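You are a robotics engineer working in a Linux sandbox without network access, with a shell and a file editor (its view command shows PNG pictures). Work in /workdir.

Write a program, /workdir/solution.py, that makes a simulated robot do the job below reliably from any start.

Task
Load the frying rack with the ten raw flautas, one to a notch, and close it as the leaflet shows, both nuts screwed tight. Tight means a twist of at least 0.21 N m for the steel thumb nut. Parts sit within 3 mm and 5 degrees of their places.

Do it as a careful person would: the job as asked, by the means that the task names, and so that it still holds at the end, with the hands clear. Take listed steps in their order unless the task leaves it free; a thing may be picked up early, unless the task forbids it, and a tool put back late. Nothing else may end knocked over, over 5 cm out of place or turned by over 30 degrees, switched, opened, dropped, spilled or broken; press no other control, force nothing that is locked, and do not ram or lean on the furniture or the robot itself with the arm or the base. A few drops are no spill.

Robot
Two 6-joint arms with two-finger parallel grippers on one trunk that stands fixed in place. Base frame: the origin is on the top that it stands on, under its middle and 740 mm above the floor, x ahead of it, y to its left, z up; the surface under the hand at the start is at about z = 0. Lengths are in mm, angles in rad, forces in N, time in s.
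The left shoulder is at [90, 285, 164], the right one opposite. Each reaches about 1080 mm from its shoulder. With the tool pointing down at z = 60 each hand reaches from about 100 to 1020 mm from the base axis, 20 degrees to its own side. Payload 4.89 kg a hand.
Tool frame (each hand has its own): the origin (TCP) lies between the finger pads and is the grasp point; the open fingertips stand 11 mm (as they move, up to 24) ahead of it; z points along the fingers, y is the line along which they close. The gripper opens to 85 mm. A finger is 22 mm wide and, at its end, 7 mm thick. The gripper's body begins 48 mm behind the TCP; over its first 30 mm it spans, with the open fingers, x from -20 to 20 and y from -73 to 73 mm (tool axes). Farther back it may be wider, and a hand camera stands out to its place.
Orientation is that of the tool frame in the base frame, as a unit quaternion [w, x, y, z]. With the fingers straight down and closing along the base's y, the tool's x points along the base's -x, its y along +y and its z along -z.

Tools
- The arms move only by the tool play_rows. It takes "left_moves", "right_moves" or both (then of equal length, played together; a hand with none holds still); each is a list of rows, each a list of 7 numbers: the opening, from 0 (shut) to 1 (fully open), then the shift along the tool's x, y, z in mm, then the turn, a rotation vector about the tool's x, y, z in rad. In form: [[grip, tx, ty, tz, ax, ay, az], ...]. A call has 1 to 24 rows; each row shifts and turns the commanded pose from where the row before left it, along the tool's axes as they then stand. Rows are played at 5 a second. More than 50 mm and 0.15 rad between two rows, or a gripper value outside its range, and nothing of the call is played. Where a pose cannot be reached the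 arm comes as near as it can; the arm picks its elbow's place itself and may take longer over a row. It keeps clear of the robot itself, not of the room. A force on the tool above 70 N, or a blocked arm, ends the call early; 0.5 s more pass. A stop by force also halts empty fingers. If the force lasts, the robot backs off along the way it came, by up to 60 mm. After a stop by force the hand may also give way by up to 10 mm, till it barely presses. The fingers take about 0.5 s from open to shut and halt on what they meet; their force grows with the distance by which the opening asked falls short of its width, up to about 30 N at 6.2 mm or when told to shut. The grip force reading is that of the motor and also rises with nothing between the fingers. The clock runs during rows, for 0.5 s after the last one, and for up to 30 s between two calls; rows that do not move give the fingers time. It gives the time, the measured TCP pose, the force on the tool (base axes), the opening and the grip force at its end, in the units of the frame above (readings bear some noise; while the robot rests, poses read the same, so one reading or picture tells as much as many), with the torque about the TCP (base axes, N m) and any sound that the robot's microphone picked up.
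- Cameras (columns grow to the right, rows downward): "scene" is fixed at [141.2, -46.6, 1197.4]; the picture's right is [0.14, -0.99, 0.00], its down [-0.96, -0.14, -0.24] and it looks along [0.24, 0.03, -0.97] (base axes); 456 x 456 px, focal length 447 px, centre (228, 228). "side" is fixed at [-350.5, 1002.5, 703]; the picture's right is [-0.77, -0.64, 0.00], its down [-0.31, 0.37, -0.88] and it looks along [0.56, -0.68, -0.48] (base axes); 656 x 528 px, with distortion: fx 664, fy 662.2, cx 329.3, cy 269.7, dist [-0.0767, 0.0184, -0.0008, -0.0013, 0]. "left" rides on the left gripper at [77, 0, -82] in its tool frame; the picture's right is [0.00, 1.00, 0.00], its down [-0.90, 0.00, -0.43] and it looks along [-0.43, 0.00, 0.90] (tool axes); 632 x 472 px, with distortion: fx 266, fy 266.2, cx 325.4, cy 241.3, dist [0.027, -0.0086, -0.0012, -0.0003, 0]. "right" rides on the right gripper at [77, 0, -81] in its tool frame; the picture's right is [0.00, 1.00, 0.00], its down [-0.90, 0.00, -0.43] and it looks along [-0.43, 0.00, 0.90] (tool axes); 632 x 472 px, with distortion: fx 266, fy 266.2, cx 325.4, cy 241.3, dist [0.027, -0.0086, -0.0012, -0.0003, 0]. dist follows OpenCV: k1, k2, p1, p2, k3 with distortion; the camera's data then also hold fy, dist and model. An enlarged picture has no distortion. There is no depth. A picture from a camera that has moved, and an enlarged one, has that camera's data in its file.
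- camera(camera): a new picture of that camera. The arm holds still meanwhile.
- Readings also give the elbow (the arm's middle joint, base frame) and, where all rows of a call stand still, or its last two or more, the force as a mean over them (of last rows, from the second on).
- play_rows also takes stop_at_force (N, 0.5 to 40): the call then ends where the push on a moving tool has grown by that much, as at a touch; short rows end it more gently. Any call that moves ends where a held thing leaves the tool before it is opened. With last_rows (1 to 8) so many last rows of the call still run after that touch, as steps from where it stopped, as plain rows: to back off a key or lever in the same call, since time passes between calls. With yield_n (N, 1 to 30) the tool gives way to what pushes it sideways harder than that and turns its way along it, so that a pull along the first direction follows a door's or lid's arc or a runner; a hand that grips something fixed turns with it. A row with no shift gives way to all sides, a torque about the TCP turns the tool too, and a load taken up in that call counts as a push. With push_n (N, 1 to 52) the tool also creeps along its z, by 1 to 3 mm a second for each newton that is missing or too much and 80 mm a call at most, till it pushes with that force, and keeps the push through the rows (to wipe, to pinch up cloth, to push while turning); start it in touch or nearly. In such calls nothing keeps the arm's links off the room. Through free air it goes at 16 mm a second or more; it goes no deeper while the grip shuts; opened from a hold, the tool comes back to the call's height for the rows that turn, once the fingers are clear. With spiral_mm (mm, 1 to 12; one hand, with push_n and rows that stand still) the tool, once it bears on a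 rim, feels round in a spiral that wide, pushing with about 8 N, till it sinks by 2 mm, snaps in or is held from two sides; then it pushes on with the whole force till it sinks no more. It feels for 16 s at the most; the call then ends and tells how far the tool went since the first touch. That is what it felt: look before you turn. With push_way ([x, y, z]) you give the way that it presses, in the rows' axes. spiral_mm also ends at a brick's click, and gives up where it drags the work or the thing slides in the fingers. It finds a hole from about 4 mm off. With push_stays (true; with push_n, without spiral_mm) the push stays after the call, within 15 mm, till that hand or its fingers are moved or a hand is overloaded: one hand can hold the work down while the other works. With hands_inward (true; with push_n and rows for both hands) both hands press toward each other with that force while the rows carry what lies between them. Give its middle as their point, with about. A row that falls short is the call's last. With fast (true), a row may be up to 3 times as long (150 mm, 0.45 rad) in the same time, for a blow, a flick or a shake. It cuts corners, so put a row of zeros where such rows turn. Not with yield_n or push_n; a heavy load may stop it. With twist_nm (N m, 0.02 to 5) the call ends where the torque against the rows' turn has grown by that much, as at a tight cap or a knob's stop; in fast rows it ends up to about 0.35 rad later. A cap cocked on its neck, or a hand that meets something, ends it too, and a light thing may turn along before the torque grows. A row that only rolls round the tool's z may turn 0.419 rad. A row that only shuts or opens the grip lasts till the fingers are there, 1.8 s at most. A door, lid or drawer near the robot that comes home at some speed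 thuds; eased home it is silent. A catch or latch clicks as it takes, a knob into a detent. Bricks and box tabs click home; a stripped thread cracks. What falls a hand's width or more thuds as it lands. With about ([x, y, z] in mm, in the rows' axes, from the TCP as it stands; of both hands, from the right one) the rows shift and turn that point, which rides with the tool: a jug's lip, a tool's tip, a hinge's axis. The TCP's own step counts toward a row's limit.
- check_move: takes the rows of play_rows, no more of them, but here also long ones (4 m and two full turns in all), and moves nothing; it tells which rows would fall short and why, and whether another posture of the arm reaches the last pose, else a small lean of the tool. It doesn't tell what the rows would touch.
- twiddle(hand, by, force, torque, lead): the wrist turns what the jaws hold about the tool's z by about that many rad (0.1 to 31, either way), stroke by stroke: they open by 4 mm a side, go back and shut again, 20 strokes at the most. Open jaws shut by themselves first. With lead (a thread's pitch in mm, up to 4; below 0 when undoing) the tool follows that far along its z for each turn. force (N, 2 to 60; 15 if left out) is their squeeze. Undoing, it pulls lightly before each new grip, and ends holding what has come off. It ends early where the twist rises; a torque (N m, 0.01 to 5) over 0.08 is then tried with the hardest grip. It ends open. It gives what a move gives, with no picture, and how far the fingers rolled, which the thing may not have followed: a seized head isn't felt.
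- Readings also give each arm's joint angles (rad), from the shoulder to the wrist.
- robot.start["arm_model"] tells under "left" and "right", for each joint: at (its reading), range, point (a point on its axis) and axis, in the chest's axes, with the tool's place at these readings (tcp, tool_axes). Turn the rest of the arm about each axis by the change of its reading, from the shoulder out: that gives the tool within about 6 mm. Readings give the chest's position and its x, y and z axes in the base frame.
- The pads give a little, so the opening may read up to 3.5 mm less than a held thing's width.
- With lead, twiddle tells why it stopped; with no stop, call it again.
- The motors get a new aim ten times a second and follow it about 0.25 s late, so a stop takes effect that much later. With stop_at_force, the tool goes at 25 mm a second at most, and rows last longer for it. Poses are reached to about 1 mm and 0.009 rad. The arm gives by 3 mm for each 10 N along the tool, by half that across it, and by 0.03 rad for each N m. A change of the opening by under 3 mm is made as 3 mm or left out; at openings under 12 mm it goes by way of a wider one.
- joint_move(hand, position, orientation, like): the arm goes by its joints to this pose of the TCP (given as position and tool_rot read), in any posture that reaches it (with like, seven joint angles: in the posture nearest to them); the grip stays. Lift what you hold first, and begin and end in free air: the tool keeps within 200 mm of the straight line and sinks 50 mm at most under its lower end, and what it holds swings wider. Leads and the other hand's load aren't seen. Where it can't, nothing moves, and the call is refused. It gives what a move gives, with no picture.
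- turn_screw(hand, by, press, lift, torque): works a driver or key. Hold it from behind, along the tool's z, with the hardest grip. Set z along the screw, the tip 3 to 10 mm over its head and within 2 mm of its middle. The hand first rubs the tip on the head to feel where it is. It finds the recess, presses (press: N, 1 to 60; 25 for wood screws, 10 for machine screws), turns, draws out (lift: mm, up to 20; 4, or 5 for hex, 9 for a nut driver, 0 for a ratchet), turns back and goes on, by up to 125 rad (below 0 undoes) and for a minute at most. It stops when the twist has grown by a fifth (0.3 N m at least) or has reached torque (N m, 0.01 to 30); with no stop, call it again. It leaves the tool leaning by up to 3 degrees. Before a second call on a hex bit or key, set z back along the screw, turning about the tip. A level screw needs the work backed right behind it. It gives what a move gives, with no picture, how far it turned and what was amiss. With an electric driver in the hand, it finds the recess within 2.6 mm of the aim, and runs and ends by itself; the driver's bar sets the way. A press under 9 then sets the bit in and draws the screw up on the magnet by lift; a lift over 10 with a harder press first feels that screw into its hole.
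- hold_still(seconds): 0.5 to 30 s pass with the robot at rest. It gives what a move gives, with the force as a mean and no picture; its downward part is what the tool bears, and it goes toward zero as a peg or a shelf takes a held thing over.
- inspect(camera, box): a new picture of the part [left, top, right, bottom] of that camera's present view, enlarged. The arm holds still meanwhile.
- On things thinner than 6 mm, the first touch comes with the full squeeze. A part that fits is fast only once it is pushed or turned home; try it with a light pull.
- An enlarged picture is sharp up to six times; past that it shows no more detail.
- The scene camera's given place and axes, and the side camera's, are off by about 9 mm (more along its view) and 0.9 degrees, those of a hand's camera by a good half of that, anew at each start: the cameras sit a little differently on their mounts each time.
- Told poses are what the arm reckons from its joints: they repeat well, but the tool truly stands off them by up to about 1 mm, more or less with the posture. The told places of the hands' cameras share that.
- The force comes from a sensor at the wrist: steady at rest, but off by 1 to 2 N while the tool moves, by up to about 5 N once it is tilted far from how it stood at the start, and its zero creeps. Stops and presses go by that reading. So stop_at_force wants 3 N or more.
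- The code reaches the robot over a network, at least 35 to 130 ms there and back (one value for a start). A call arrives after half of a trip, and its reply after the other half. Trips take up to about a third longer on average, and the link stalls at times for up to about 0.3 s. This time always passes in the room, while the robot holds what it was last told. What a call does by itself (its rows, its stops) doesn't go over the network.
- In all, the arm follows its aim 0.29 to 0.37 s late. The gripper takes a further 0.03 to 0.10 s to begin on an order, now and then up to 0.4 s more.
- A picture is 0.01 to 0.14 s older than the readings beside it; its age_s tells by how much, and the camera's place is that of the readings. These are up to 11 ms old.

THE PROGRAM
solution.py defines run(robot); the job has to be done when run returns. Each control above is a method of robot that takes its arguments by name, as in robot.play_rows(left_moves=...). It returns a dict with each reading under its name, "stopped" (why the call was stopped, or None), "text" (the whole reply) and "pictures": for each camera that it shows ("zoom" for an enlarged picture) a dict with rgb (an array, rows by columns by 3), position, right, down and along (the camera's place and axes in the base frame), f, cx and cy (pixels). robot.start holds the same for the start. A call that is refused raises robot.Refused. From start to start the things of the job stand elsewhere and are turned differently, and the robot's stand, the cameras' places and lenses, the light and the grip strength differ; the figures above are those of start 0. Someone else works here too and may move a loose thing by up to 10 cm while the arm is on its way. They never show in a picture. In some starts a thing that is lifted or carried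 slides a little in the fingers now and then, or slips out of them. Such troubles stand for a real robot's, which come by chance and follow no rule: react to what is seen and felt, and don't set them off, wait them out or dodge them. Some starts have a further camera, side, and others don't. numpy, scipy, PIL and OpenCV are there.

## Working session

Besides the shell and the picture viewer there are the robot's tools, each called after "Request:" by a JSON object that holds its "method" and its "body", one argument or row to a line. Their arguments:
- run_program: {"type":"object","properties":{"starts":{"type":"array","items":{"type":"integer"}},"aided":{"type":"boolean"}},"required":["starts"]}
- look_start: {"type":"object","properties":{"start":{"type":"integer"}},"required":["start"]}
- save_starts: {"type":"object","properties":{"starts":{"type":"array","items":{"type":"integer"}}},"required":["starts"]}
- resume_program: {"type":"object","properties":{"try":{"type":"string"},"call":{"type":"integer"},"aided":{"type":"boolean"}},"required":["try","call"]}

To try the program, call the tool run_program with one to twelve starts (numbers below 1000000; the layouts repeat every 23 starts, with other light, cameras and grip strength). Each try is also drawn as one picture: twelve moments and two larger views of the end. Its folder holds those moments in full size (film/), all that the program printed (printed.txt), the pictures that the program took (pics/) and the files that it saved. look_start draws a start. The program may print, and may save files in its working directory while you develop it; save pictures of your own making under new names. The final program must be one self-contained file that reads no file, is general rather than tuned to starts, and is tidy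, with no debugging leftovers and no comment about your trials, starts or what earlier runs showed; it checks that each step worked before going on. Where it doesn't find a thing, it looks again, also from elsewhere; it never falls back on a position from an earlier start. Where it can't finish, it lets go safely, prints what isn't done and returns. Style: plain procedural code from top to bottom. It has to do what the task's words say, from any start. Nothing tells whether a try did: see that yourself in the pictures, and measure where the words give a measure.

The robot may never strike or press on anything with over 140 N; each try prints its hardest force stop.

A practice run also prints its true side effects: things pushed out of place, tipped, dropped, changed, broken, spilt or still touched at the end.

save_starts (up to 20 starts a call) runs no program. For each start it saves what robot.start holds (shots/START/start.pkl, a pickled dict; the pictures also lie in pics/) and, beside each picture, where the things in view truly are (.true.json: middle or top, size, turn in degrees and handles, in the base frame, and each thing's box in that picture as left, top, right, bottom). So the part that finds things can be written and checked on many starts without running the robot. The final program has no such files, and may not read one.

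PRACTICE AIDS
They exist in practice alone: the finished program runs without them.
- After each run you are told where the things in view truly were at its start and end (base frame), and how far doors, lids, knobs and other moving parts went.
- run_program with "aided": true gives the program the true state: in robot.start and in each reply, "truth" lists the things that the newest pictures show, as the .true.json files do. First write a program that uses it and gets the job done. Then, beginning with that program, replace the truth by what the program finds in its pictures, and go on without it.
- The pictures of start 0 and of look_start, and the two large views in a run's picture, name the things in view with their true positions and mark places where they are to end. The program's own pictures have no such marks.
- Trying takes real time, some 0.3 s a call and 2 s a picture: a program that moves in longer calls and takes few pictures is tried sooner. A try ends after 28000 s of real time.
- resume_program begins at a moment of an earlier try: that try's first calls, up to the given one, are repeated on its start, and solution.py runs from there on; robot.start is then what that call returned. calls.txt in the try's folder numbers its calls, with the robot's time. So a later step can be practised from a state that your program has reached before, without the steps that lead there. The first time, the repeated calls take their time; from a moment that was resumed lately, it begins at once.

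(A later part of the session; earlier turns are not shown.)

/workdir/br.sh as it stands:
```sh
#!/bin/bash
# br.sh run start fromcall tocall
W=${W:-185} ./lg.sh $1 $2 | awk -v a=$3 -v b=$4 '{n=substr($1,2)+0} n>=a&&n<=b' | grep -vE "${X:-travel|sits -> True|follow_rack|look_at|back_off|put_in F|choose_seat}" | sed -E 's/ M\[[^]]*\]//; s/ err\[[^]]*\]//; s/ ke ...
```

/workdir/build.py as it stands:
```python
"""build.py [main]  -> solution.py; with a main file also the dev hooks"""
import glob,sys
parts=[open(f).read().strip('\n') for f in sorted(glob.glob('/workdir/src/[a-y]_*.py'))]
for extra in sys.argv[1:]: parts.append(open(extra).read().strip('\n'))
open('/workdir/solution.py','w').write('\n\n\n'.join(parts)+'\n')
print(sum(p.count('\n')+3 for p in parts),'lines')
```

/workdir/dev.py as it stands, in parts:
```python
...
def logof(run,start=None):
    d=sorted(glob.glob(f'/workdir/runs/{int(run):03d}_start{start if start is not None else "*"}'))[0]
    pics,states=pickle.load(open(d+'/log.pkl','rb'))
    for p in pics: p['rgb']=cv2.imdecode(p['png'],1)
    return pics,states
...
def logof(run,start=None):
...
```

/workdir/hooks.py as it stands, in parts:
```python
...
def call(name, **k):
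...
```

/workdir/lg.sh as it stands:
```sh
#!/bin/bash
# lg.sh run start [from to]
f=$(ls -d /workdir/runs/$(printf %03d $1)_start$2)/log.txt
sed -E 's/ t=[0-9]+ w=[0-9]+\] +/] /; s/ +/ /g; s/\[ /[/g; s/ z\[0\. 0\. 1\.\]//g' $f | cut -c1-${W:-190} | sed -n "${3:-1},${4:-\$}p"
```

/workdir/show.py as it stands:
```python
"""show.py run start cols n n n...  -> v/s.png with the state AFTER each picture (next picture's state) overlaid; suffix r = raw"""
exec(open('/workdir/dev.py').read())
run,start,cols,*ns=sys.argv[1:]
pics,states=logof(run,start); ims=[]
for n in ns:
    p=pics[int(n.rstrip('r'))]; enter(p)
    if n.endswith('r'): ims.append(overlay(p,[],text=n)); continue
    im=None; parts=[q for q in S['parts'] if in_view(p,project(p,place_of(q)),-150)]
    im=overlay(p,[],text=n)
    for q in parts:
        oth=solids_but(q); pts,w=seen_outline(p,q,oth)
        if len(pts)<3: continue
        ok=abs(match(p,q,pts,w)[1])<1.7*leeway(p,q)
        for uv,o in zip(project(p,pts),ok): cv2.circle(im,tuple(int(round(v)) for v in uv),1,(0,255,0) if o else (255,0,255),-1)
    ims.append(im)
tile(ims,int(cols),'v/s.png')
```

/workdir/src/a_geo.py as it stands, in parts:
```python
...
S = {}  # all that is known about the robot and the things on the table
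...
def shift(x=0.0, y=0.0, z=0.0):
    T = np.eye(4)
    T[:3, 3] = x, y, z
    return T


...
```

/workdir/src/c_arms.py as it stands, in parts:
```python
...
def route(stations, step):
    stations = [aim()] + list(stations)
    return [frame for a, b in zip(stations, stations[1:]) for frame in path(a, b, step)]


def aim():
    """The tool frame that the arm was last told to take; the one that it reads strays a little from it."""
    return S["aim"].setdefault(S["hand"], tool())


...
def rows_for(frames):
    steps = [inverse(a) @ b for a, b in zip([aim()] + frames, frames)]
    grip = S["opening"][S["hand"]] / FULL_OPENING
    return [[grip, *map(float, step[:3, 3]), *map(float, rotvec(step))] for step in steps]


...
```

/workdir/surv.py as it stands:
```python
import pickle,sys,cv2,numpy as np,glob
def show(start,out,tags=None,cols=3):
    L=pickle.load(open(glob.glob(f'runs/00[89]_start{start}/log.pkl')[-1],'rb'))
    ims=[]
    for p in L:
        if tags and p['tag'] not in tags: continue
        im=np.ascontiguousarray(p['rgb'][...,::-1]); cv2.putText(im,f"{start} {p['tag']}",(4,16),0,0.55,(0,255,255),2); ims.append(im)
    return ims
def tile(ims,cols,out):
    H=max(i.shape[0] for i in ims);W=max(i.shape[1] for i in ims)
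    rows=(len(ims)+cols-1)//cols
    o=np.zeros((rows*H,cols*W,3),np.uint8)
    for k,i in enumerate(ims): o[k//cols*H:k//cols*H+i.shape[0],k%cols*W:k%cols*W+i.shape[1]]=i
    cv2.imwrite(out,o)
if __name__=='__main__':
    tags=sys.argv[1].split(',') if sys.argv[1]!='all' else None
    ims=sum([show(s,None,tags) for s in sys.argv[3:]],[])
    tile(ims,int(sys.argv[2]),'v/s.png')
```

View /workdir/v/s.png

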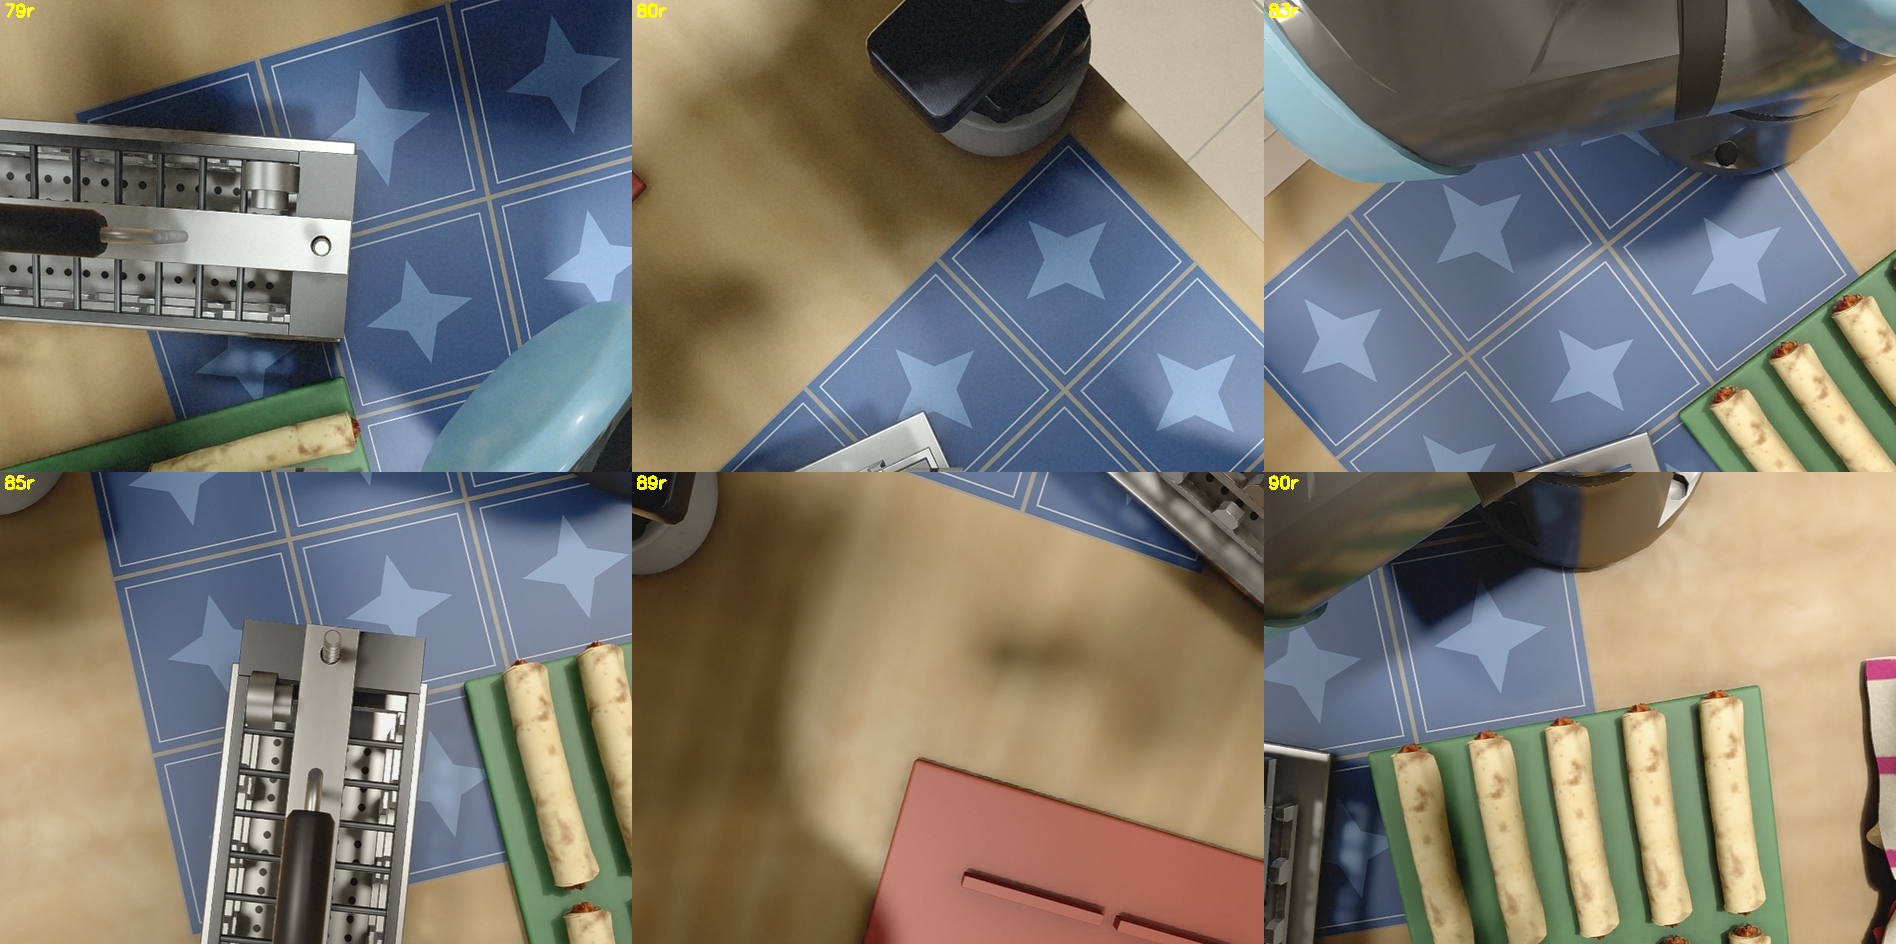

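```bash
cd /workdir; X="sits -> True|follow_rack|put_in F|END" ./br.sh 32 175 176 190 | cut -c1-200; echo; X="sits -> True|follow_rack|put_in F|END|travel" ./br.sh 32 175 270 330 | cut -c1-220 | head -24; echo; for s in 177 190; do W=200 ./lg.sh 32 $s | grep -n -B4 -A2 "can't get" | grep -v "^--" | cut -c1-200 | head -30; done; grep -n "can't get" runs/032_start1*/printed.txt
```

```text
[176] ==== FILL spacer [122. 0. 28.5]
[177] set_opening -> 38 None at [249.9 142.5 193.9] F[-0.3 0.1 -0.2] w37.6 g0.1
[180] choose_grip -> right [spacer[166. -311.6 15.1] yaw0.3 z[0.01 0.08 1. ] L0.56, T[171. -306.6 40.8] yaw0.79 lean[-0.21 0.21], 22]
[182] travel -> T[198.1 -279.5 165. ] yaw0.79 lean[-0.21 0.21]
[183] refit -> True [pic40] spacer[166.5 -310.9 13.2] yaw0.6 z[-0.01 0.03 1. ] L0.66
[184] feel -> False at [179.6 -300.3 83.1] F[-0.8 1. 0.4] w37.6 g0.0
[185] refit -> True [pic40, pic41] spacer[166.4 -310.4 14.4] yaw0.7 z[0. -0. 1.] L0.56
[187] feel raised Setback the arm can't get where it was sent
[187] back_off
[189] ==== FILL spacer [122. 0. 28.5]
[190] choose_grip -> right [spacer[141.6 -231.2 14.4] yaw0.0 L0.92, T[148.4 -229.3 40.2] yaw0.26 lean[-0.08 0.29], 22]

[270] DROP tier[367.7 127.8 141.7] yaw9.6 z[0. -0. 1.] L0.66 share 0.92
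[271] set_opening -> 22 None at [368.4 127.9 163.1] F[-0.5 0.2 0.4] w22.4 g0.1
[272] set_opening -> 0.0 None at [368.4 127.9 163.1] F[-1. -0.2 0.5] w0.0 g23.4
[273] put_in raised Setback the tier left the fingers
[273] back_off
[273] forget tier[367.8 127.9 142.1] yaw9.6 z[0. -0. 1.] L0.66
[275] ==== FILL tier [0. 0. 43.5]
[279] look_at -> pic56 [367.85 127.86 0. ]
[279] candidates -> tier 20: [369. 152. 14.]0.32 [362. 151. 15.]0.29 [331. 149. 12.]0.28 [332. 145. 19.]0.26 [341. 149. 16.]0.25
[279] candidates -> tier 0: [331. 149. 5.]0.30
[279] candidates -> tier 45: 
[283] look_at -> pic57 [480. -2.14 0. ]
[283] candidates -> tier 20: [379. 147. 30.]0.29 [380. 142. 24.]0.27 [345. 144. 30.]0.27
[283] candidates -> tier 0: [399. 154. -2.]0.36 [424. 155. -1.]0.29 [367. 154. 1.]0.29 [375. 146. 12.]0.27 [409. 156. 2.]0.25
[283] candidates -> tier 45: [381. 146. 33.]0.30 [417. 128. 51.]0.28 [381. 132. 52.]0.28 [420. 135. 44.]0.27 [422. 129. 51.]0.27 [418. 141. 41.]0.27 [378. 125. 52.]0.25
[289] look_at -> pic58 [480. 257.86 0. ]
[289] candidates -> tier 20: [375. 154. 18.]0.34 [375. 154. 20.]0.34 [403. 155. 17.]0.31 [374. 158. 31.]0.27 [377. 123. 24.]0.25
[289] candidates -> tier 0: [376. 152. -3.]0.47 [376. 152. -3.]0.43 [404. 159. -5.]0.28 [369. 152. -1.]0.25 [375. 156. 12.]0.25
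[293] look_at -> pic59 [375.92 152.5 -3.02]
[293] note tier[375.9 152.5 -3. ] yaw4.5 L0.50 -> False ['tier[376.7 150.4 1.8] yaw5.4 z[-0.12 0.07 0.99] L0.16', 'tier[376.9 152.9 -5.3] yaw4.5 z[-0.13 -0.03 0.99] L0.17']
[293] candidates -> tier 45: [377. 156. 36.]0.28 [421. 161. 41.]0.28 [416. 249. 63.]0.27
[297] look_at -> pic60 [367.85 127.86 0. ]
[297] candidates -> tier 20: [374. 152. 15.]0.30 [414. 156. 13.]0.29 [357. 316. 20.]0.29 [357. 316. 19.]0.28 [379. 150. 33.]0.26
[297] candidates -> tier 0: [380. 148. 3.]0.33 [360. 151. 2.]0.29 [334. 149. -2.]0.28 [337. 145. 6.]0.28 [368. 151. 0.]0.27 [365. 147. 3.]0.27 [390. 149. 10.]0.26

470-[590] travel -> T[231.2 -339.1 130.9] yaw-2.36 lean[-0.47 0.47]
471-[591] refit -> True [pic107] nut[148.3 -400.7 6.4] yaw0.1 z[0. -0. -1.] L0.91
472-[592] feel -> False at [178.4 -370.5 64.1] F[2.9 0.2 0.2] M[0.01 0.29 -0.16] w42.0 g0.1 err[0.43 0.64 0.51]
473-[593] refit -> True [pic107, pic108] nut[147.9 -401.1 6. ] yaw0.0 z[0. -0. -1.] L0.88
474:[595] feel raised Setback the arm can't get where it was sent
475-[595] back_off
476-[597] ==== FILL nut [-122. 0. 108.5]
runs/032_start175/printed.txt:1:Trying again: the arm can't get where it was sent
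runs/032_start177/printed.txt:3:Trying again: the arm can't get where it was sent
runs/032_start177/printed.txt:9:Trying again: the arm can't get where it was sent
runs/032_start177/printed.txt:10:Trying again: the arm can't get where it was sent
runs/032_start190/printed.txt:4:Trying again: the arm can't get where it was sent
runs/032_start190/printed.txt:10:Trying again: the arm can't get where it was sent
```

```bash
cd /workdir; python3 show.py 32 175 3 56r 57r 58r 59r 60r 41; cp v/s.png v/s1.png; for s in 177 190; do echo == $s; W=170 ./lg.sh 32 $s | grep -B3 -A1 "back_off" | grep -vE "^--" | awk '/back_off/{ if (p !~ /raised|forget|set_opening -> 0/) {print pp; print p; print} } {pp=p; p=$0}' ; done; grep -c "can't get" runs/02[5-8]_*/printed.txt
```

```text
== 177
[584] set_opening -> 0 None at [182.9 -410.5 26.8] F[3.7 -0.2 -1.6] M[0.05 0.47 0.09] w0.0 g25.2
[585] set_opening -> 42.0 None at [182.9 -410.5 26.8] F[3.9 0. -1.3] M[0.02 0.46 0.12] w42.0 g0.0
[585] back_off
== 190
[427] set_opening -> 0 None at [372.6 -157.5 38.3] F[1. 1.1 0. ] M[-0.12 0.07 -0.03] w44.8 g37.4
[428] STOP stopped in row 4 (right hand): the held thing left the tool; the commanded pose is now the measured one [372.7 -154.8 90.8] [0.4 1.2 -0.4]
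[428] back_off
[578] set_opening -> 0 None at [266.8 -270.8 43.1] F[0.1 0.3 -0.2] M[-0.05 0.05 -0.05] w27.2 g38.0
[579] STOP stopped in row 6 (right hand): the held thing left the tool; the commanded pose is now the measured one [266.4 -270.9 153.8] [0. 0.5 -1. ]
[579] back_off
[767] ==== FILL nut [122. 0. 108.5]
[768] twiddle {'by': 3, 'force': 15, 'torque': 0.32, 'lead': np.float64(1.25)} {'stopped': None, 'fingers rolled': 3.002, 'strokes': 3} [420.6 48.1 136. ] [0.7 0.1 -0.8] 
[769] back_off
runs/025_start144/printed.txt:0
runs/025_start150/printed.txt:20
runs/025_start151/printed.txt:0
runs/025_start152/printed.txt:0
runs/026_start139/printed.txt:0
runs/026_start141/printed.txt:1
runs/026_start147/printed.txt:0
runs/026_start154/printed.txt:0
runs/027_start160/printed.txt:0
runs/027_start161/printed.txt:0
runs/027_start162/printed.txt:0
runs/027_start163/printed.txt:0
runs/028_start164/printed.txt:0
runs/028_start165/printed.txt:0
runs/028_start166/printed.txt:0
runs/028_start167/printed.txt:0
```

View /workdir/v/s1.png

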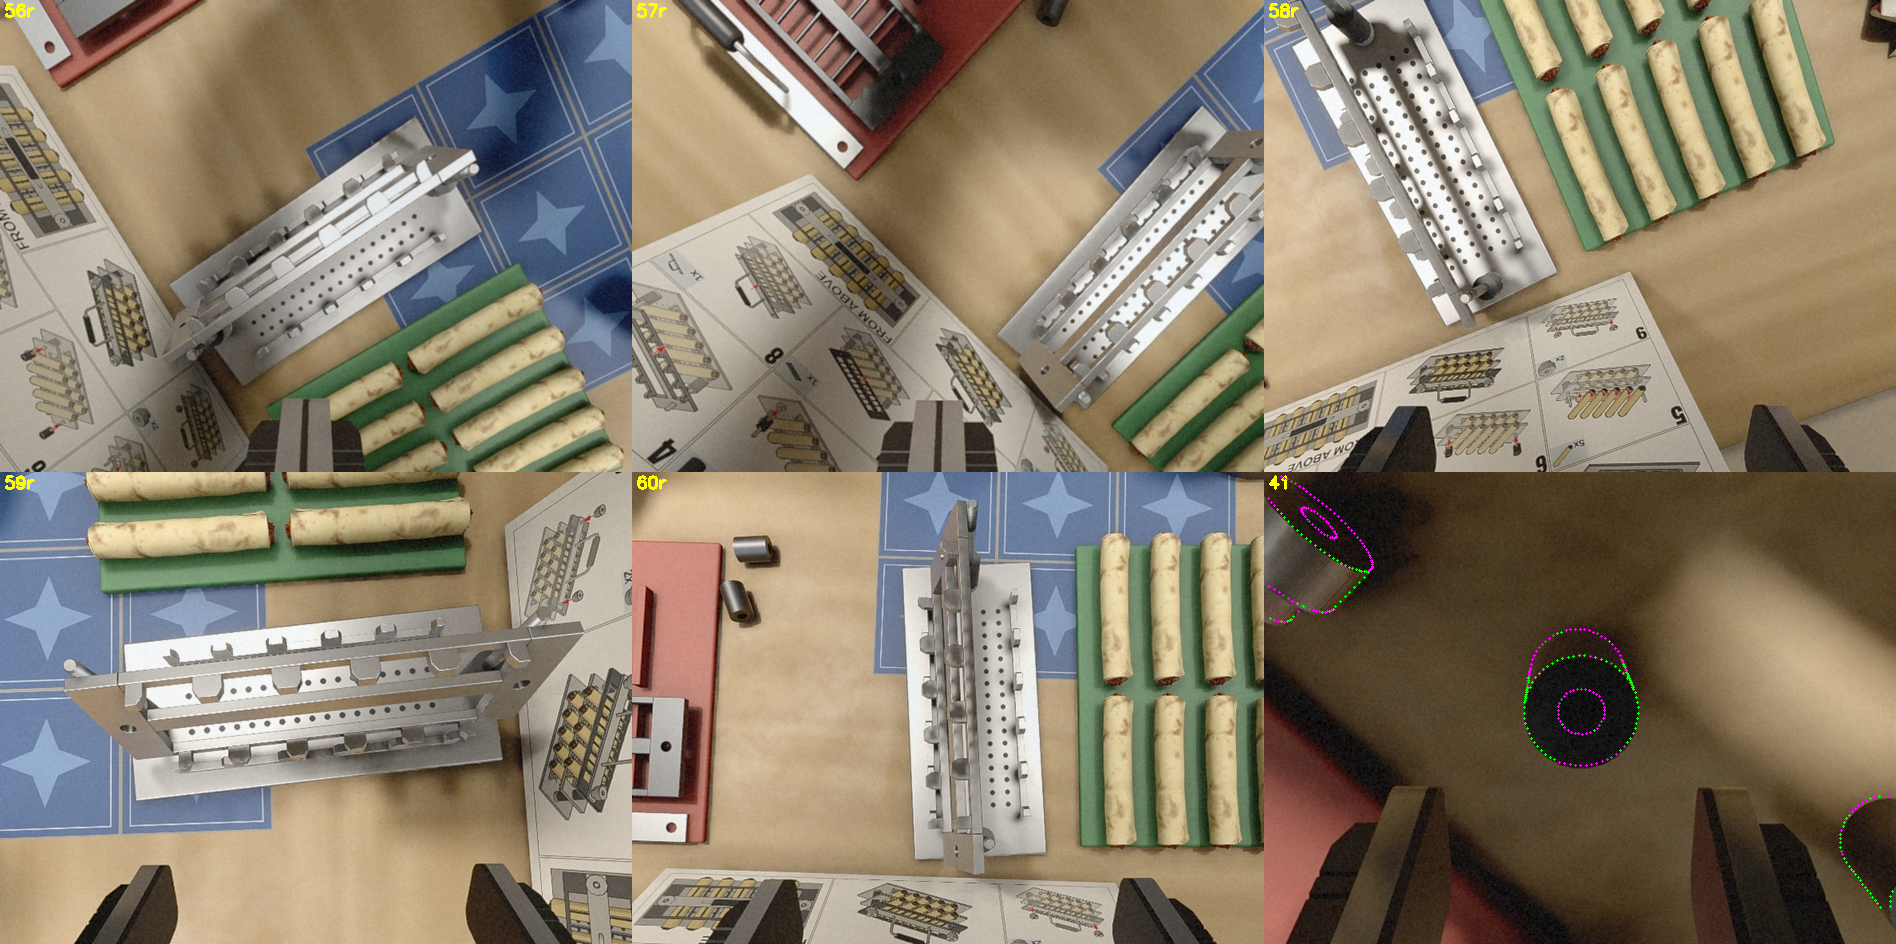

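```bash
cd /workdir; for s in 177 190; do echo == $s; W=170 ./lg.sh 32 $s | grep -B3 "back_off" | grep -vE "^--" | sed -E 's/ M\[[^]]*\]//' | awk '{print} /back_off/{print ""}' ; done | grep -v "put_in raised" | head -120
```

```text
== 177
[117] DROP spacer[251.2 -81.8 59.6] yaw45.4 L0.85 low
[118] set_opening -> 30 None at [251.5 -81.5 86.4] F[0. 0.3 -0.9] w30.4 g0.1
[119] set_opening -> 0.0 None at [251.5 -81.5 86.4] F[0.1 0.1 -1. ] w0.0 g25.0
[120] back_off

[168] DROP tier[314.6 -344.8 65.6] yaw89.8 z[-0. -0.01 1. ] L0.71 low
[169] set_opening -> 22 None at [314.6 -345. 86.2] F[0.5 0.6 -0.7] w22.4 g0.0
[170] set_opening -> 0.0 None at [314.6 -345. 86.1] F[0.5 0.5 -0.8] w0.0 g25.8
[171] back_off

[278] refit -> True [pic46, pic47] spacer[147.9 -374.8 14.6] yaw-0.0 L0.84
[280] feel -> False at [165.8 -369.2 33.3] F[4.7 0.4 -0.8] w37.6 g0.0 err[-0.13 0.81 0.9 ]
[281] set_opening -> 0 None at [165.9 -369.2 33.3] F[4.4 0.4 -1. ] w20.4 g34.7
[282] back_off

[314] DROP grid[419.3 -345.2 64.7] yaw90.1 z[0.01 0. 1. ] L0.61 low
[315] set_opening -> 52.4 None at [397.9 -345.2 83.2] F[0.1 0.4 -0.4] w53.2 g0.1
[316] set_opening -> 0.0 None at [397.9 -345.2 83.2] F[0.1 0.3 -0.3] w0.0 g27.8
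[317] back_off

[429] DROP handle[493. -345.2 52.6] yaw90.2 z[-0. -0. 1.] L0.72 low
[430] set_opening -> 26 None at [493.2 -344.9 139. ] F[0.3 -0.2 0. ] w26.0 g0.0
[431] set_opening -> 0.0 None at [493.2 -345. 138.9] F[0.1 -0.3 -0.3] w0.0 g28.1
[432] back_off

[448] feel -> False at [399.8 -348.8 81.1] F[0.1 0.1 0.4] w40.0 g0.0 err[-0.48 -0.61 -0.64]
[449] refit -> False [pic80, pic81] handle[475.9 -347. 19.3] yaw-89.1 z[-1. -0.02 -0.05] L0.61
[449] forget handle[475.9 -347. 19.3] yaw-89.1 z[-1. -0.02 -0.05] L0.61
[449] back_off

[516] DROP nut[210.3 -410.8 55.9] yaw0.0 L0.68 low
[517] set_opening -> 35 None at [221.4 -410.8 73. ] F[2.5 -0.3 -1.6] w35.6 g0.1
[518] set_opening -> 0.0 None at [221.4 -410.8 72.9] F[2.5 -0.3 -1.6] w0.0 g27.9
[519] back_off

[583] feel -> False at [182.9 -410.5 26.8] F[4.5 0.1 -1.4] w42.4 g0.0 err[0.48 -0.22 0.66]
[584] set_opening -> 0 None at [182.9 -410.5 26.8] F[3.7 -0.2 -1.6] w0.0 g25.2
[585] set_opening -> 42.0 None at [182.9 -410.5 26.8] F[3.9 0. -1.3] w42.0 g0.0
[585] back_off

[592] feel -> False at [178.4 -370.5 64.1] F[2.9 0.2 0.2] w42.0 g0.1 err[0.43 0.64 0.51]
[593] refit -> True [pic107, pic108] nut[147.9 -401.1 6. ] yaw0.0 z[0. -0. -1.] L0.88
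[595] feel raised Setback the arm can't get where it was sent
[595] back_off

[607] refit -> True [pic109, pic110] nut[148.5 -401. 6.6] yaw0.1 z[0. -0. -1.] L0.82
[609] feel -> False at [166.2 -396.2 25.8] F[4.5 0. -0.7] w42.0 g0.0 err[0.11 0.09 -0.41]
[610] set_opening -> 0 None at [166.2 -396.2 25.8] F[4.2 0.2 -0.7] w26.0 g35.1
[611] back_off

[650] feel -> False at [226.1 21.4 68.2] F[0.4 0.6 0.8] w42.0 g0.1 err[0.68 0.55 -0.91]
[651] refit -> False [pic115, pic116] nut[225.3 -9.5 13.6] yaw-0.3 z[-0.01 -1. 0. ] L0.47
[651] forget nut[225.3 -9.5 13.6] yaw-0.3 z[-0.01 -1. 0. ] L0.47
[651] back_off

== 190
[181] DROP tier[314.3 -244.9 64.9] yaw89.8 z[0. -0. 1.] L0.77 low
[182] set_opening -> 22 None at [314.5 -245.2 86. ] F[-0.5 0.3 -0.2] w22.4 g0.1
[183] set_opening -> 0.0 None at [314.5 -245.2 86. ] F[-0.2 0.5 -0.5] w0.0 g27.5
[184] back_off

[208] STOP stopped in row 24 (right hand): the held thing left the tool; the commanded pose is now the measured one [313.7 61. 177.7] [0.2 0.1 0.4]
[208] travel raised Setback the tier left the fingers
[208] back_off

[275] feel -> False at [208.9 -213.6 83.7] F[0. 0.9 -0.3] w38.4 g0.1 err[-0.7 -0.16 0.4 ]
[276] refit -> False [pic43, pic44] spacer[190. -218.7 14.6] yaw0.0 L0.97
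[276] forget spacer[190. -218.7 14.6] yaw0.0 L0.97
[276] back_off

[326] refit -> True [pic52, pic53] spacer[93.5 -310.8 14.7] yaw0.3 L0.78
[328] feel -> False at [104.4 -299.5 36. ] F[-0.7 2.1 -2.7] w37.6 g0.1 err[0.09 0.39 0.09]
[329] set_opening -> 0 None at [104.4 -299.4 36.1] F[-0.1 2.2 -2.5] w22.0 g37.8
[330] back_off

[365] set_opening -> 52.4 None at [374.1 -159.4 161.4] F[1. 0.7 0.4] w52.8 g0.2
[366] set_opening -> 0.0 None at [374.1 -159.4 161.3] F[0.8 0.4 0.2] w0.0 g27.5
[367] back_off

[426] feel -> False at [372.8 -157.6 38.3] F[0.1 0.6 0.5] w54.4 g0.2 err[0.51 -0.22 0.17]
[427] set_opening -> 0 None at [372.6 -157.5 38.3] F[1. 1.1 0. ] w44.8 g37.4
[428] STOP stopped in row 4 (right hand): the held thing left the tool; the commanded pose is now the measured one [372.7 -154.8 90.8] [0.4 1.2 -0.4]
[428] back_off

[486] set_opening -> 26 None at [410.2 -81.2 226.7] F[0.5 0.1 0.8] w26.0 g0.0
[487] set_opening -> 0.0 None at [410.2 -81.2 226.6] F[0.5 0.1 0.8] w0.0 g30.5
[488] back_off

[556] set_opening -> 35 None at [267.3 -270.6 177.1] F[0.8 0.3 -0.5] w34.8 g0.0
[557] set_opening -> 0.0 None at [267.3 -270.6 177. ] F[0.6 0.4 -0.5] w0.0 g31.0
[558] back_off

[577] feel -> False at [266.8 -270.8 43.1] F[0.4 -0.2 -0.6] w42.0 g0.0 err[-0. -0.24 0.23]
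[578] set_opening -> 0 None at [266.8 -270.8 43.1] F[0.1 0.3 -0.2] w27.2 g38.0
[579] STOP stopped in row 6 (right hand): the held thing left the tool; the commanded pose is now the measured one [266.4 -270.9 153.8] [0. 0.5 -1. ]
[579] back_off

[669] refit -> True [pic111, pic112] nut[328.1 -509.5 12.6] yaw168.8 z[-0.08 1. -0. ] L0.83
[671] feel -> False at [326.6 -492.8 24.3] F[-1.8 1.9 -4.3] w41.6 g0.1 err[-0.31 1.4 1.11]
[672] set_opening -> 0 None at [326.6 -492.8 24.4] F[-1.8 1.6 -3.9] w25.6 g37.4
[673] back_off

[700] set_opening -> 35 None at [388.6 -211.9 177.5] F[-0.3 -0.1 -0.8] w35.2 g0.0
[701] set_opening -> 0.0 None at [388.6 -211.9 177.5] F[-0.2 0.4 -0.8] w0.0 g29.3
[702] back_off

[767] slide_down -> height 7.8
[767] ==== FILL nut [122. 0. 108.5]
[768] twiddle {'by': 3, 'force': 15, 'torque': 0.32, 'lead': np.float64(1.25)} {'stopped': None, 'fingers rolled': 3.002, 'strokes': 3} [420.6 48.1 136. ] [0.7 0.1 -0.8] 
[769] back_off
```

```bash
cd /workdir; X="zzz" ./br.sh 32 177 270 296 | cut -c1-180;  X="zzz" ./br.sh 32 190 318 334 | cut -c1-180; X="zzz" ./br.sh 32 190 662 680 | cut -c1-180; sed -n 279,286p runs/032_start177/calls.txt; grep -n "out of reach" -r runs/*/log.txt | head -3
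```

```text
[273] choose_grip -> right [spacer[147.5 -374.6 14.5] yaw0.0 L0.77, T[165.5 -369.8 32.3] yaw0.26 lean[-0.23 0.87], 22]
[275] travel -> T[263.9 -343.5 113.1] yaw0.26 lean[-0.23 0.87]
[276] refit -> True [pic46] spacer[148. -374.7 14.7] yaw0.0 L0.92
[277] feel -> False at [199.9 -360.4 61.2] F[4.7 0.4 -0.8] w37.6 g0.1
[278] refit -> True [pic46, pic47] spacer[147.9 -374.8 14.6] yaw-0.0 L0.84
[280] feel -> False at [165.8 -369.2 33.3] F[4.7 0.4 -0.8] w37.6 g0.0
[281] set_opening -> 0 None at [165.9 -369.2 33.3] F[4.4 0.4 -1. ] w20.4 g34.7
[282] back_off
[284] ==== FILL spacer [122. 0. 66.5]
[285] choose_seat -> [F[122. 0. 66.5], 0]
[285] put_in F[122. 0. 66.5] 0
[287] travel -> T[403.9 112. 191.8] yaw0.96 lean[-0.74 0.52]
[288] follow_rack -> pic48 base[382.9 -24.3 1. ] yaw85. L0.70
[288] look_in_hand -> True pic48 [-3.16 -0.07 26.37] rot[787. 0. -617.]
[289] feel -> False at [404.4 112.6 161.7] F[2.8 0.9 0.3] w20.4 g34.7
[290] follow_rack -> pic49 base[382.8 -24.2 1.2] yaw85. L0.77
[290] look_in_hand -> True pic49 [-3.34 -0.13 26.52] rot[790. -0. -613.]
[292] feel -> False at [404.5 113.3 149.6] F[2.7 0.3 0.1] w20.4 g34.7
[293] feel -> False at [404.2 113.4 145.8] F[2.9 0.7 -0.8] w20.4 g34.1
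[294] feel -> False at [404.3 113.2 126.9] F[3.2 0.9 -0.2] w20.4 g34.5
[295] feel -> True at [404.3 113.2 125.2] F[2.7 0.9 0.8] w20.4 g34.7
[296] rub False at [404.5 113.1 123.9] F[4. -0.1 -0.3] w20.4 g35.0 [0.51 0.19 0.12]
[321] choose_grip -> right [spacer[92.9 -311. 12.5] yaw0.1 L0.71, T[103.7 -300.2 33.7] yaw0.79 lean[-0.49 0.49], 22]
[323] travel -> T[162.9 -241. 133.1] yaw0.79 lean[-0.49 0.49]
[324] refit -> True [pic52] spacer[93. -311.4 12.9] yaw0.1 L0.88
[325] feel -> False at [123.9 -279.2 68.6] F[-1.5 1.4 -2.3] w37.6 g0.0
[326] refit -> True [pic52, pic53] spacer[93.5 -310.8 14.7] yaw0.3 L0.78
[328] feel -> False at [104.4 -299.5 36. ] F[-0.7 2.1 -2.7] w37.6 g0.1
[329] set_opening -> 0 None at [104.4 -299.4 36.1] F[-0.1 2.2 -2.5] w22.0 g37.8
[330] back_off
[332] ==== FILL spacer [122. 0. 66.5]
[333] choose_seat -> [F[122. 0. 66.5], 0]
[333] put_in F[122. 0. 66.5] 0
[663] choose_grip -> right [nut[325.8 -509.8 15.8] yaw164.3 z[0. 1. -0.] L0.90, T[325.8 -494.4 26.4] yaw1.57 lean[-1. 0.], 27]
[666] travel -> T[325.8 -385. 96.6] yaw1.57 lean[-1. 0.]
[667] refit -> True [pic111] nut[328.2 -509.6 12.5] yaw168.8 z[-0.08 1. -0. ] L0.86
[668] feel -> False at [324.2 -456.2 48.1] F[-1.5 1.9 -4. ] w41.6 g0.1
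[669] refit -> True [pic111, pic112] nut[328.1 -509.5 12.6] yaw168.8 z[-0.08 1. -0. ] L0.83
[671] feel -> False at [326.6 -492.8 24.3] F[-1.8 1.9 -4.3] w41.6 g0.1
[672] set_opening -> 0 None at [326.6 -492.8 24.4] F[-1.8 1.6 -3.9] w25.6 g37.4
[673] back_off
[675] ==== FILL nut [122. 0. 108.5]
[675] choose_seat -> None
[675] set_down
[676] look_in_hand -> True pic113 [-0.85 0.15 20.54] rot[-542. -0. -840.]
279 394.7 s play_rows
280 398.1 s play_rows
281 399.6 s play_rows
282 400.6 s play_rows
283 400.8 s check_move
284 402.8 s play_rows
285 403.0 s check_move
286 403.3 s check_move
```

```bash
cd /workdir; cat > /tmp/mD.py <<'E'
def main(robot):
    S.update(robot=robot, reading=robot.start, hand="right", held=None, parts=[], aim={}, opening=dict(right=0.0, left=85.0),
             shoulders=dict(right=np.array([60., -420, 164]), left=np.array([60., 420, 164])))
    frames = route([shift(z=12) @ aim(), shift(z=12) @ aim() @ shift(z=-100)], 30.0)
    print([f[:3, 3].round(1) for f in frames])
    r = call("check_move", right_moves=rows_for(frames + frames[-1:])); print(r["text"][-900:])
    r = call("play_rows", right_moves=rows_for(frames + frames[-1:])); print(r["text"])
E
python3 build.py hooks.py /tmp/mD.py; python3 - <<'E'
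exec(open('/workdir/dev.py').read())
_,st=logof(32,177); print(st[min(st)]['shoulders'])
E
```

```text
1854 lines
{'right': array([  60.2, -420. ,  163.9]), 'left': array([ 60.2, 420. , 163.9])}
```

Request:
{"method": "resume_program", "body": {
  "try": "032_start177",
  "call": 281
}}

```text
start 177: the program ran to its end; ended at 401 s after 2 calls; force stops 0; side effects: rack spacer2 is still touched; picture: runs/033_start177/film.png
truly, at the start (base frame, mm): rack base middle [383.0, -25.0, 59.0], turned -95.0 degrees; raw flauta middle [284.0, 373.0, 20.0], turned -88.0 degrees; raw flauta middle [285.0, 326.0, 20.0], turned -88.0 degrees; raw flauta middle [286.0, 279.0, 20.0], turned -88.0 degrees; raw flauta middle [287.0, 232.0, 20.0], turned -88.0 degrees; raw flauta middle [289.0, 185.0, 20.0], turned -88.0 degrees; dark spacer middle [252.0, -82.0, 15.0], turned -58.0 degrees; dark spacer middle [216.0, -154.0, 15.0], turned -50.0 degrees; raw flauta middle [434.0, 377.0, 20.0], turned -88.0 degrees; raw flauta middle [435.0, 330.0, 20.0], turned -88.0 degrees; raw flauta middle [436.0, 283.0, 20.0], turned -88.0 degrees; raw flauta middle [437.0, 236.0, 20.0], turned -88.0 degrees; raw flauta middle [439.0, 189.0, 20.0], turned -88.0 degrees; dark spacer middle [148.0, -375.0, 15.0], turned -13.0 degrees; dark spacer middle [220.0, -359.0, 23.0], turned -150.0 degrees; notched tier middle [315.0, -345.0, 31.0], turned -90.0 degrees
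truly, at the end (base frame, mm): rack base middle [383.0, -25.0, 59.0], turned -95.0 degrees; raw flauta middle [284.0, 373.0, 20.0], turned -88.0 degrees; raw flauta middle [285.0, 326.0, 20.0], turned -88.0 degrees; raw flauta middle [286.0, 279.0, 20.0], turned -88.0 degrees; raw flauta middle [287.0, 232.0, 20.0], turned -88.0 degrees; raw flauta middle [289.0, 185.0, 20.0], turned -88.0 degrees; dark spacer middle [393.0, 97.0, 29.0], turned -62.0 degrees; dark spacer middle [373.0, -147.0, 29.0], turned -49.0 degrees; raw flauta middle [434.0, 377.0, 20.0], turned -88.0 degrees; raw flauta middle [435.0, 330.0, 20.0], turned -88.0 degrees; raw flauta middle [436.0, 283.0, 20.0], turned -88.0 degrees; raw flauta middle [437.0, 236.0, 20.0], turned -88.0 degrees; raw flauta middle [439.0, 189.0, 20.0], turned -88.0 degrees; dark spacer middle [148.0, -374.0, 18.0], turned -9.0 degrees; dark spacer middle [372.0, -147.0, 67.0], turned -134.0 degrees; notched tier middle [383.0, -25.0, 55.0], turned 85.0 degrees
[array([ 165.9, -368.9,   45.1]), array([ 184.9, -363.9,   60.6]), array([ 203.8, -358.8,   76.1]), array([ 222.8, -353.8,   91.6]), array([ 241.7, -348.8,  107.1])]
right hand would fall short: row 1 (row 1: the arm would meet the robot's body; short by 9.0 mm and 0.0 rad; another posture of the arm reaches the last pose)
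t: 400.7
left_position: [429.3, 480.2, 329.8]
left_tool_rot: [-0.001, 0.0, 1.0, -0.001]
left_force: [-0.9, -0.3, 0.0]
left_wrist_torque: [0.03, -0.14, -0.04]
left_width: 85.2
left_grip_force: 0.0
left_joint angles: [-0.529, -0.34, 0.0, 1.892, 1.55, 1.571, -0.529]
left_elbow: [-58.9, 341.9, 564.8]
right_position: [165.7, -369.2, 36.1]
right_tool_rot: [-0.431, -0.116, 0.893, -0.057]
right_force: [4.5, 0.7, -1.9]
right_wrist_torque: [-0.1, 0.48, -0.08]
right_width: 20.4
right_grip_force: 35.6
right_joint angles: [-0.122, -0.016, 0.0, 2.571, 1.691, 1.868, -0.243]
right_elbow: [54.1, -412.0, 589.0]
right hand out of reach, approached as far as the arm can: row 1 (row 1: the arm would meet the robot's body; short by 9.0 mm and 0.0 rad)
right joints allow a turn about the tool's z of: [0.349, 0.0]
chest position: [0.2, -0.0, 163.9]
chest axes: [[1.0, 0.0, 0.0], [0.0, 1.0, 0.0], [0.0, 0.0, 1.0]]
```

```bash
cd /workdir; X="sits -> True|follow_rack|put_in F|END|travel" ./br.sh 32 177 519 700 | cut -c1-200 | head -75;  python3 show.py 32 177 3 80 81 114 115 116 117; cp v/s.png v/s1.png; python3 show.py 32 190 3 43 44;
```

```text
[519] back_off
[519] forget nut[210.3 -410.8 55.8] yaw0.0 L0.68
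[521] ==== FILL nut [-122. 0. 108.5]
[525] look_at -> pic94 [210.26 -410.8 0. ]
[525] candidates -> nut 0: [165. -405. 12.]0.74 [164. -405. 6.]0.70 [96. -471. 14.]0.44 [105. -393. 14.]0.38 [98. -476. 13.]0.36 [109. -408. 14.]0.33 [163. -407. 14.]0.30 [103. -382. 15
[529] look_at -> pic95 [165.07 -405.38 12.37]
[533] look_at -> pic96 [165.07 -405.38 12.37]
[533] note nut[165.1 -405.4 12.4] yaw0.1 L0.74 -> False ['nut[164.7 -405.8 5.5] yaw0.1 z[-0.01 0.03 1. ] L0.43', 'nut[164.7 -405.7 5.6] yaw-0.0 z[-0.01 0.02 1. ] L0.44']
[542] look_at -> pic97 [96.15 -471.37 13.6 ]
[542] note nut[96.1 -471.4 13.6] yaw14.0 z[-0.32 0.95 -0.04] L0.44 -> False ['nut[88.5 -474.2 19.6] yaw3.1 z[-0.33 0.94 -0.09] L0.06', 'nut[93.6 -472.6 4. ] yaw13.6 z[-0.31 0.95 -0.04] 
[542] candidates -> nut 70: [165. -405. 12.]0.74 [164. -405. 5.]0.70 [109. -408. 14.]0.31
[546] look_at -> pic98 [90. -525.8 0. ]
[546] forget nut[202.7 -487.1 14. ] yaw-0.0 L0.87
[546] candidates -> nut 0: [96. -461. 14.]0.49
[546] candidates -> nut 70: [-62. -572. 15.]0.33 [-61. -460. 15.]0.28 [-63. -685. 15.]0.27
[551] look_at -> pic99 [90. -295.8 0. ]
[551] candidates -> nut 0: [165. -405. 6.]0.69 [163. -403. 13.]0.57 [163. -402. 15.]0.36 [163. -400. 15.]0.33 [122. -405. 6.]0.30 [121. -403. 14.]0.28
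[551] candidates -> nut 70: [164. -405. 7.]0.69 [164. -405. 7.]0.69 [164. -404. 11.]0.58 [163. -403. 14.]0.56 [168. -409. 15.]0.33 [122. -405. 7.]0.31
[555] look_at -> pic100 [210.26 -580. 0. ]
[555] candidates -> nut 0: [203. -488. 14.]0.72 [203. -486. 7.]0.38 [203. -486. 14.]0.32
[559] look_at -> pic101 [203.11 -487.57 14.06]
[559] note nut[203.1 -487.6 14.1] yaw0.0 L0.72 -> True ['nut[203.3 -487.2 14.2] yaw0.2 z[-0.03 -0.02 1. ] L0.68', 'nut[203.1 -485.2 11.6] yaw-0.3 z[-0.02 -0.26 0.96] L0.73']
[559] candidates -> nut 70: 
[563] look_at -> pic102 [210.26 -410.8 0. ]
[563] candidates -> nut 0: [164. -405. 6.]0.62 [166. -404. 13.]0.55 [164. -405. 14.]0.32 [188. -474. 14.]0.30 [94. -477. 13.]0.28 [90. -474. 13.]0.26 [122. -403. 14.]0.25
[567] look_at -> pic103 [164.16 -405.44 6.09]
[571] look_at -> pic104 [164.16 -405.44 6.09]
[571] note nut[164.2 -405.4 6.1] yaw-0.0 z[-0. -0. -1.] L0.62 -> True ['nut[164.4 -405.5 5.9] yaw0.0 z[-0.01 -0.01 -1. ] L0.38', 'nut[164.4 -405.5 5.9] yaw0.0 z[-0.01 -0.01 -1. ] L0.38'
[572] set_opening -> 42 None at [213.7 -334.8 104.4] F[1.1 -0.1 0.4] w42.4 g0.1
[576] choose_grip -> right [nut[164.6 -405.2 7.1] yaw0.0 z[0. -0. -1.] L0.61, T[182.2 -409.9 26.7] yaw-0.26 lean[0.23 0.87], 27]
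[579] refit -> True [pic105] nut[164.5 -405.5 6.1] yaw0.0 z[0. -0. -1.] L0.83
[580] feel -> False at [215.7 -419.8 54. ] F[4.7 -0.1 -1.1] w42.4 g0.1
[581] refit -> True [pic105, pic106] nut[164.8 -405.6 6.6] yaw0.1 z[0. -0. -1.] L0.81
[583] feel -> False at [182.9 -410.5 26.8] F[4.5 0.1 -1.4] w42.4 g0.0
[584] set_opening -> 0 None at [182.9 -410.5 26.8] F[3.7 -0.2 -1.6] w0.0 g25.2
[585] set_opening -> 42.0 None at [182.9 -410.5 26.8] F[3.9 0. -1.3] w42.0 g0.0
[585] back_off
[587] ==== FILL nut [-122. 0. 108.5]
[588] choose_grip -> right [nut[164.8 -405.6 6.6] yaw0.1 z[0. -0. -1.] L0.81, T[174.9 -395.5 28.2] yaw-2.36 lean[-0.47 0.47], 27]
[591] refit -> True [pic107] nut[148.3 -400.7 6.4] yaw0.1 z[0. -0. -1.] L0.91
[592] feel -> False at [178.4 -370.5 64.1] F[2.9 0.2 0.2] w42.0 g0.1
[593] refit -> True [pic107, pic108] nut[147.9 -401.1 6. ] yaw0.0 z[0. -0. -1.] L0.88
[595] feel raised Setback the arm can't get where it was sent
[595] back_off
[597] ==== FILL nut [-122. 0. 108.5]
[601] choose_grip -> right [nut[147.9 -401.1 6. ] yaw0.0 z[0. -0. -1.] L0.88, T[165.5 -396.4 25.6] yaw0.26 lean[-0.23 0.87], 27]
[605] refit -> True [pic109] nut[148.4 -401.1 6.5] yaw0.0 z[0. -0. -1.] L0.88
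[606] feel -> False at [199.9 -387.3 53.7] F[4.4 0.2 -1.1] w42.0 g0.1
[607] refit -> True [pic109, pic110] nut[148.5 -401. 6.6] yaw0.1 z[0. -0. -1.] L0.82
[609] feel -> False at [166.2 -396.2 25.8] F[4.5 0. -0.7] w42.0 g0.0
[610] set_opening -> 0 None at [166.2 -396.2 25.8] F[4.2 0.2 -0.7] w26.0 g35.1
[611] back_off
[613] ==== FILL nut [-122. 0. 108.5]
[613] choose_seat -> None
[613] set_down
[614] look_in_hand -> True pic111 [-3.57 0.09 26.46] rot[-783. 0. 622.]
[620] feel -> False at [200.9 -4.4 39.5] F[0.1 -0.1 -0.2] w26.0 g34.3
[621] feel -> True at [201.1 -4.3 32.4] F[0.1 -0.2 0.4] w26.0 g34.9
[622] set_opening -> 36 None at [201.1 -4.3 32.3] F[0.1 -0.5 -0.1] w36.0 g0.1
[623] ==== FILL nut [-122. 0. 108.5]
[624] set_opening -> 42 None at [201.1 -48. 86.8] F[-0.1 0.1 -0.8] w42.0 g0.1
[625] choose_grip -> right [nut[200.9 15. 13.9] yaw-179.9 z[-0. 1. -0.] L0.82, T[200.9 6.3 29.9] yaw-1.57 lean[0.5 0. ], 27]
[629] refit -> True [pic112] nut[199.3 15.2 12.8] yaw179.8 z[0. 1. -0.] L0.72
[630] feel -> False at [199.9 -15.3 67.9] F[-0.2 -0.2 -0.4] w42.0 g0.1
[631] refit -> True [pic112, pic113] nut[199.4 15.2 13. ] yaw179.9 z[0. 1. -0.] L0.72
[633] feel -> False at [199.9 6.4 29. ] F[0.2 -0.2 -0.3] w42.0 g0.0
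[634] set_opening -> 0 None at [199.8 6.1 28.8] F[-0.1 -0.9 0.3] w25.6 g34.8
[635] choose_seat -> None
[635] set_down
[636] look_in_hand -> True pic114 [0.39 -0.07 18.17] rot[877. -0. 481.]
[641] feel -> False at [225.2 -0.1 35.1] F[0.2 -0.1 0.1] w25.6 g34.5
[642] feel -> True at [225.4 -0.3 28.8] F[0.2 -0.1 1.5] w25.6 g34.3
[643] set_opening -> 36 None at [225.4 -0.3 28.8] F[0.3 0.1 0.8] w36.0 g0.1
[644] ==== FILL nut [-122. 0. 108.5]
[645] set_opening -> 42 None at [225.1 33.6 90.5] F[0.5 0.4 -0.1] w42.0 g0.0
```

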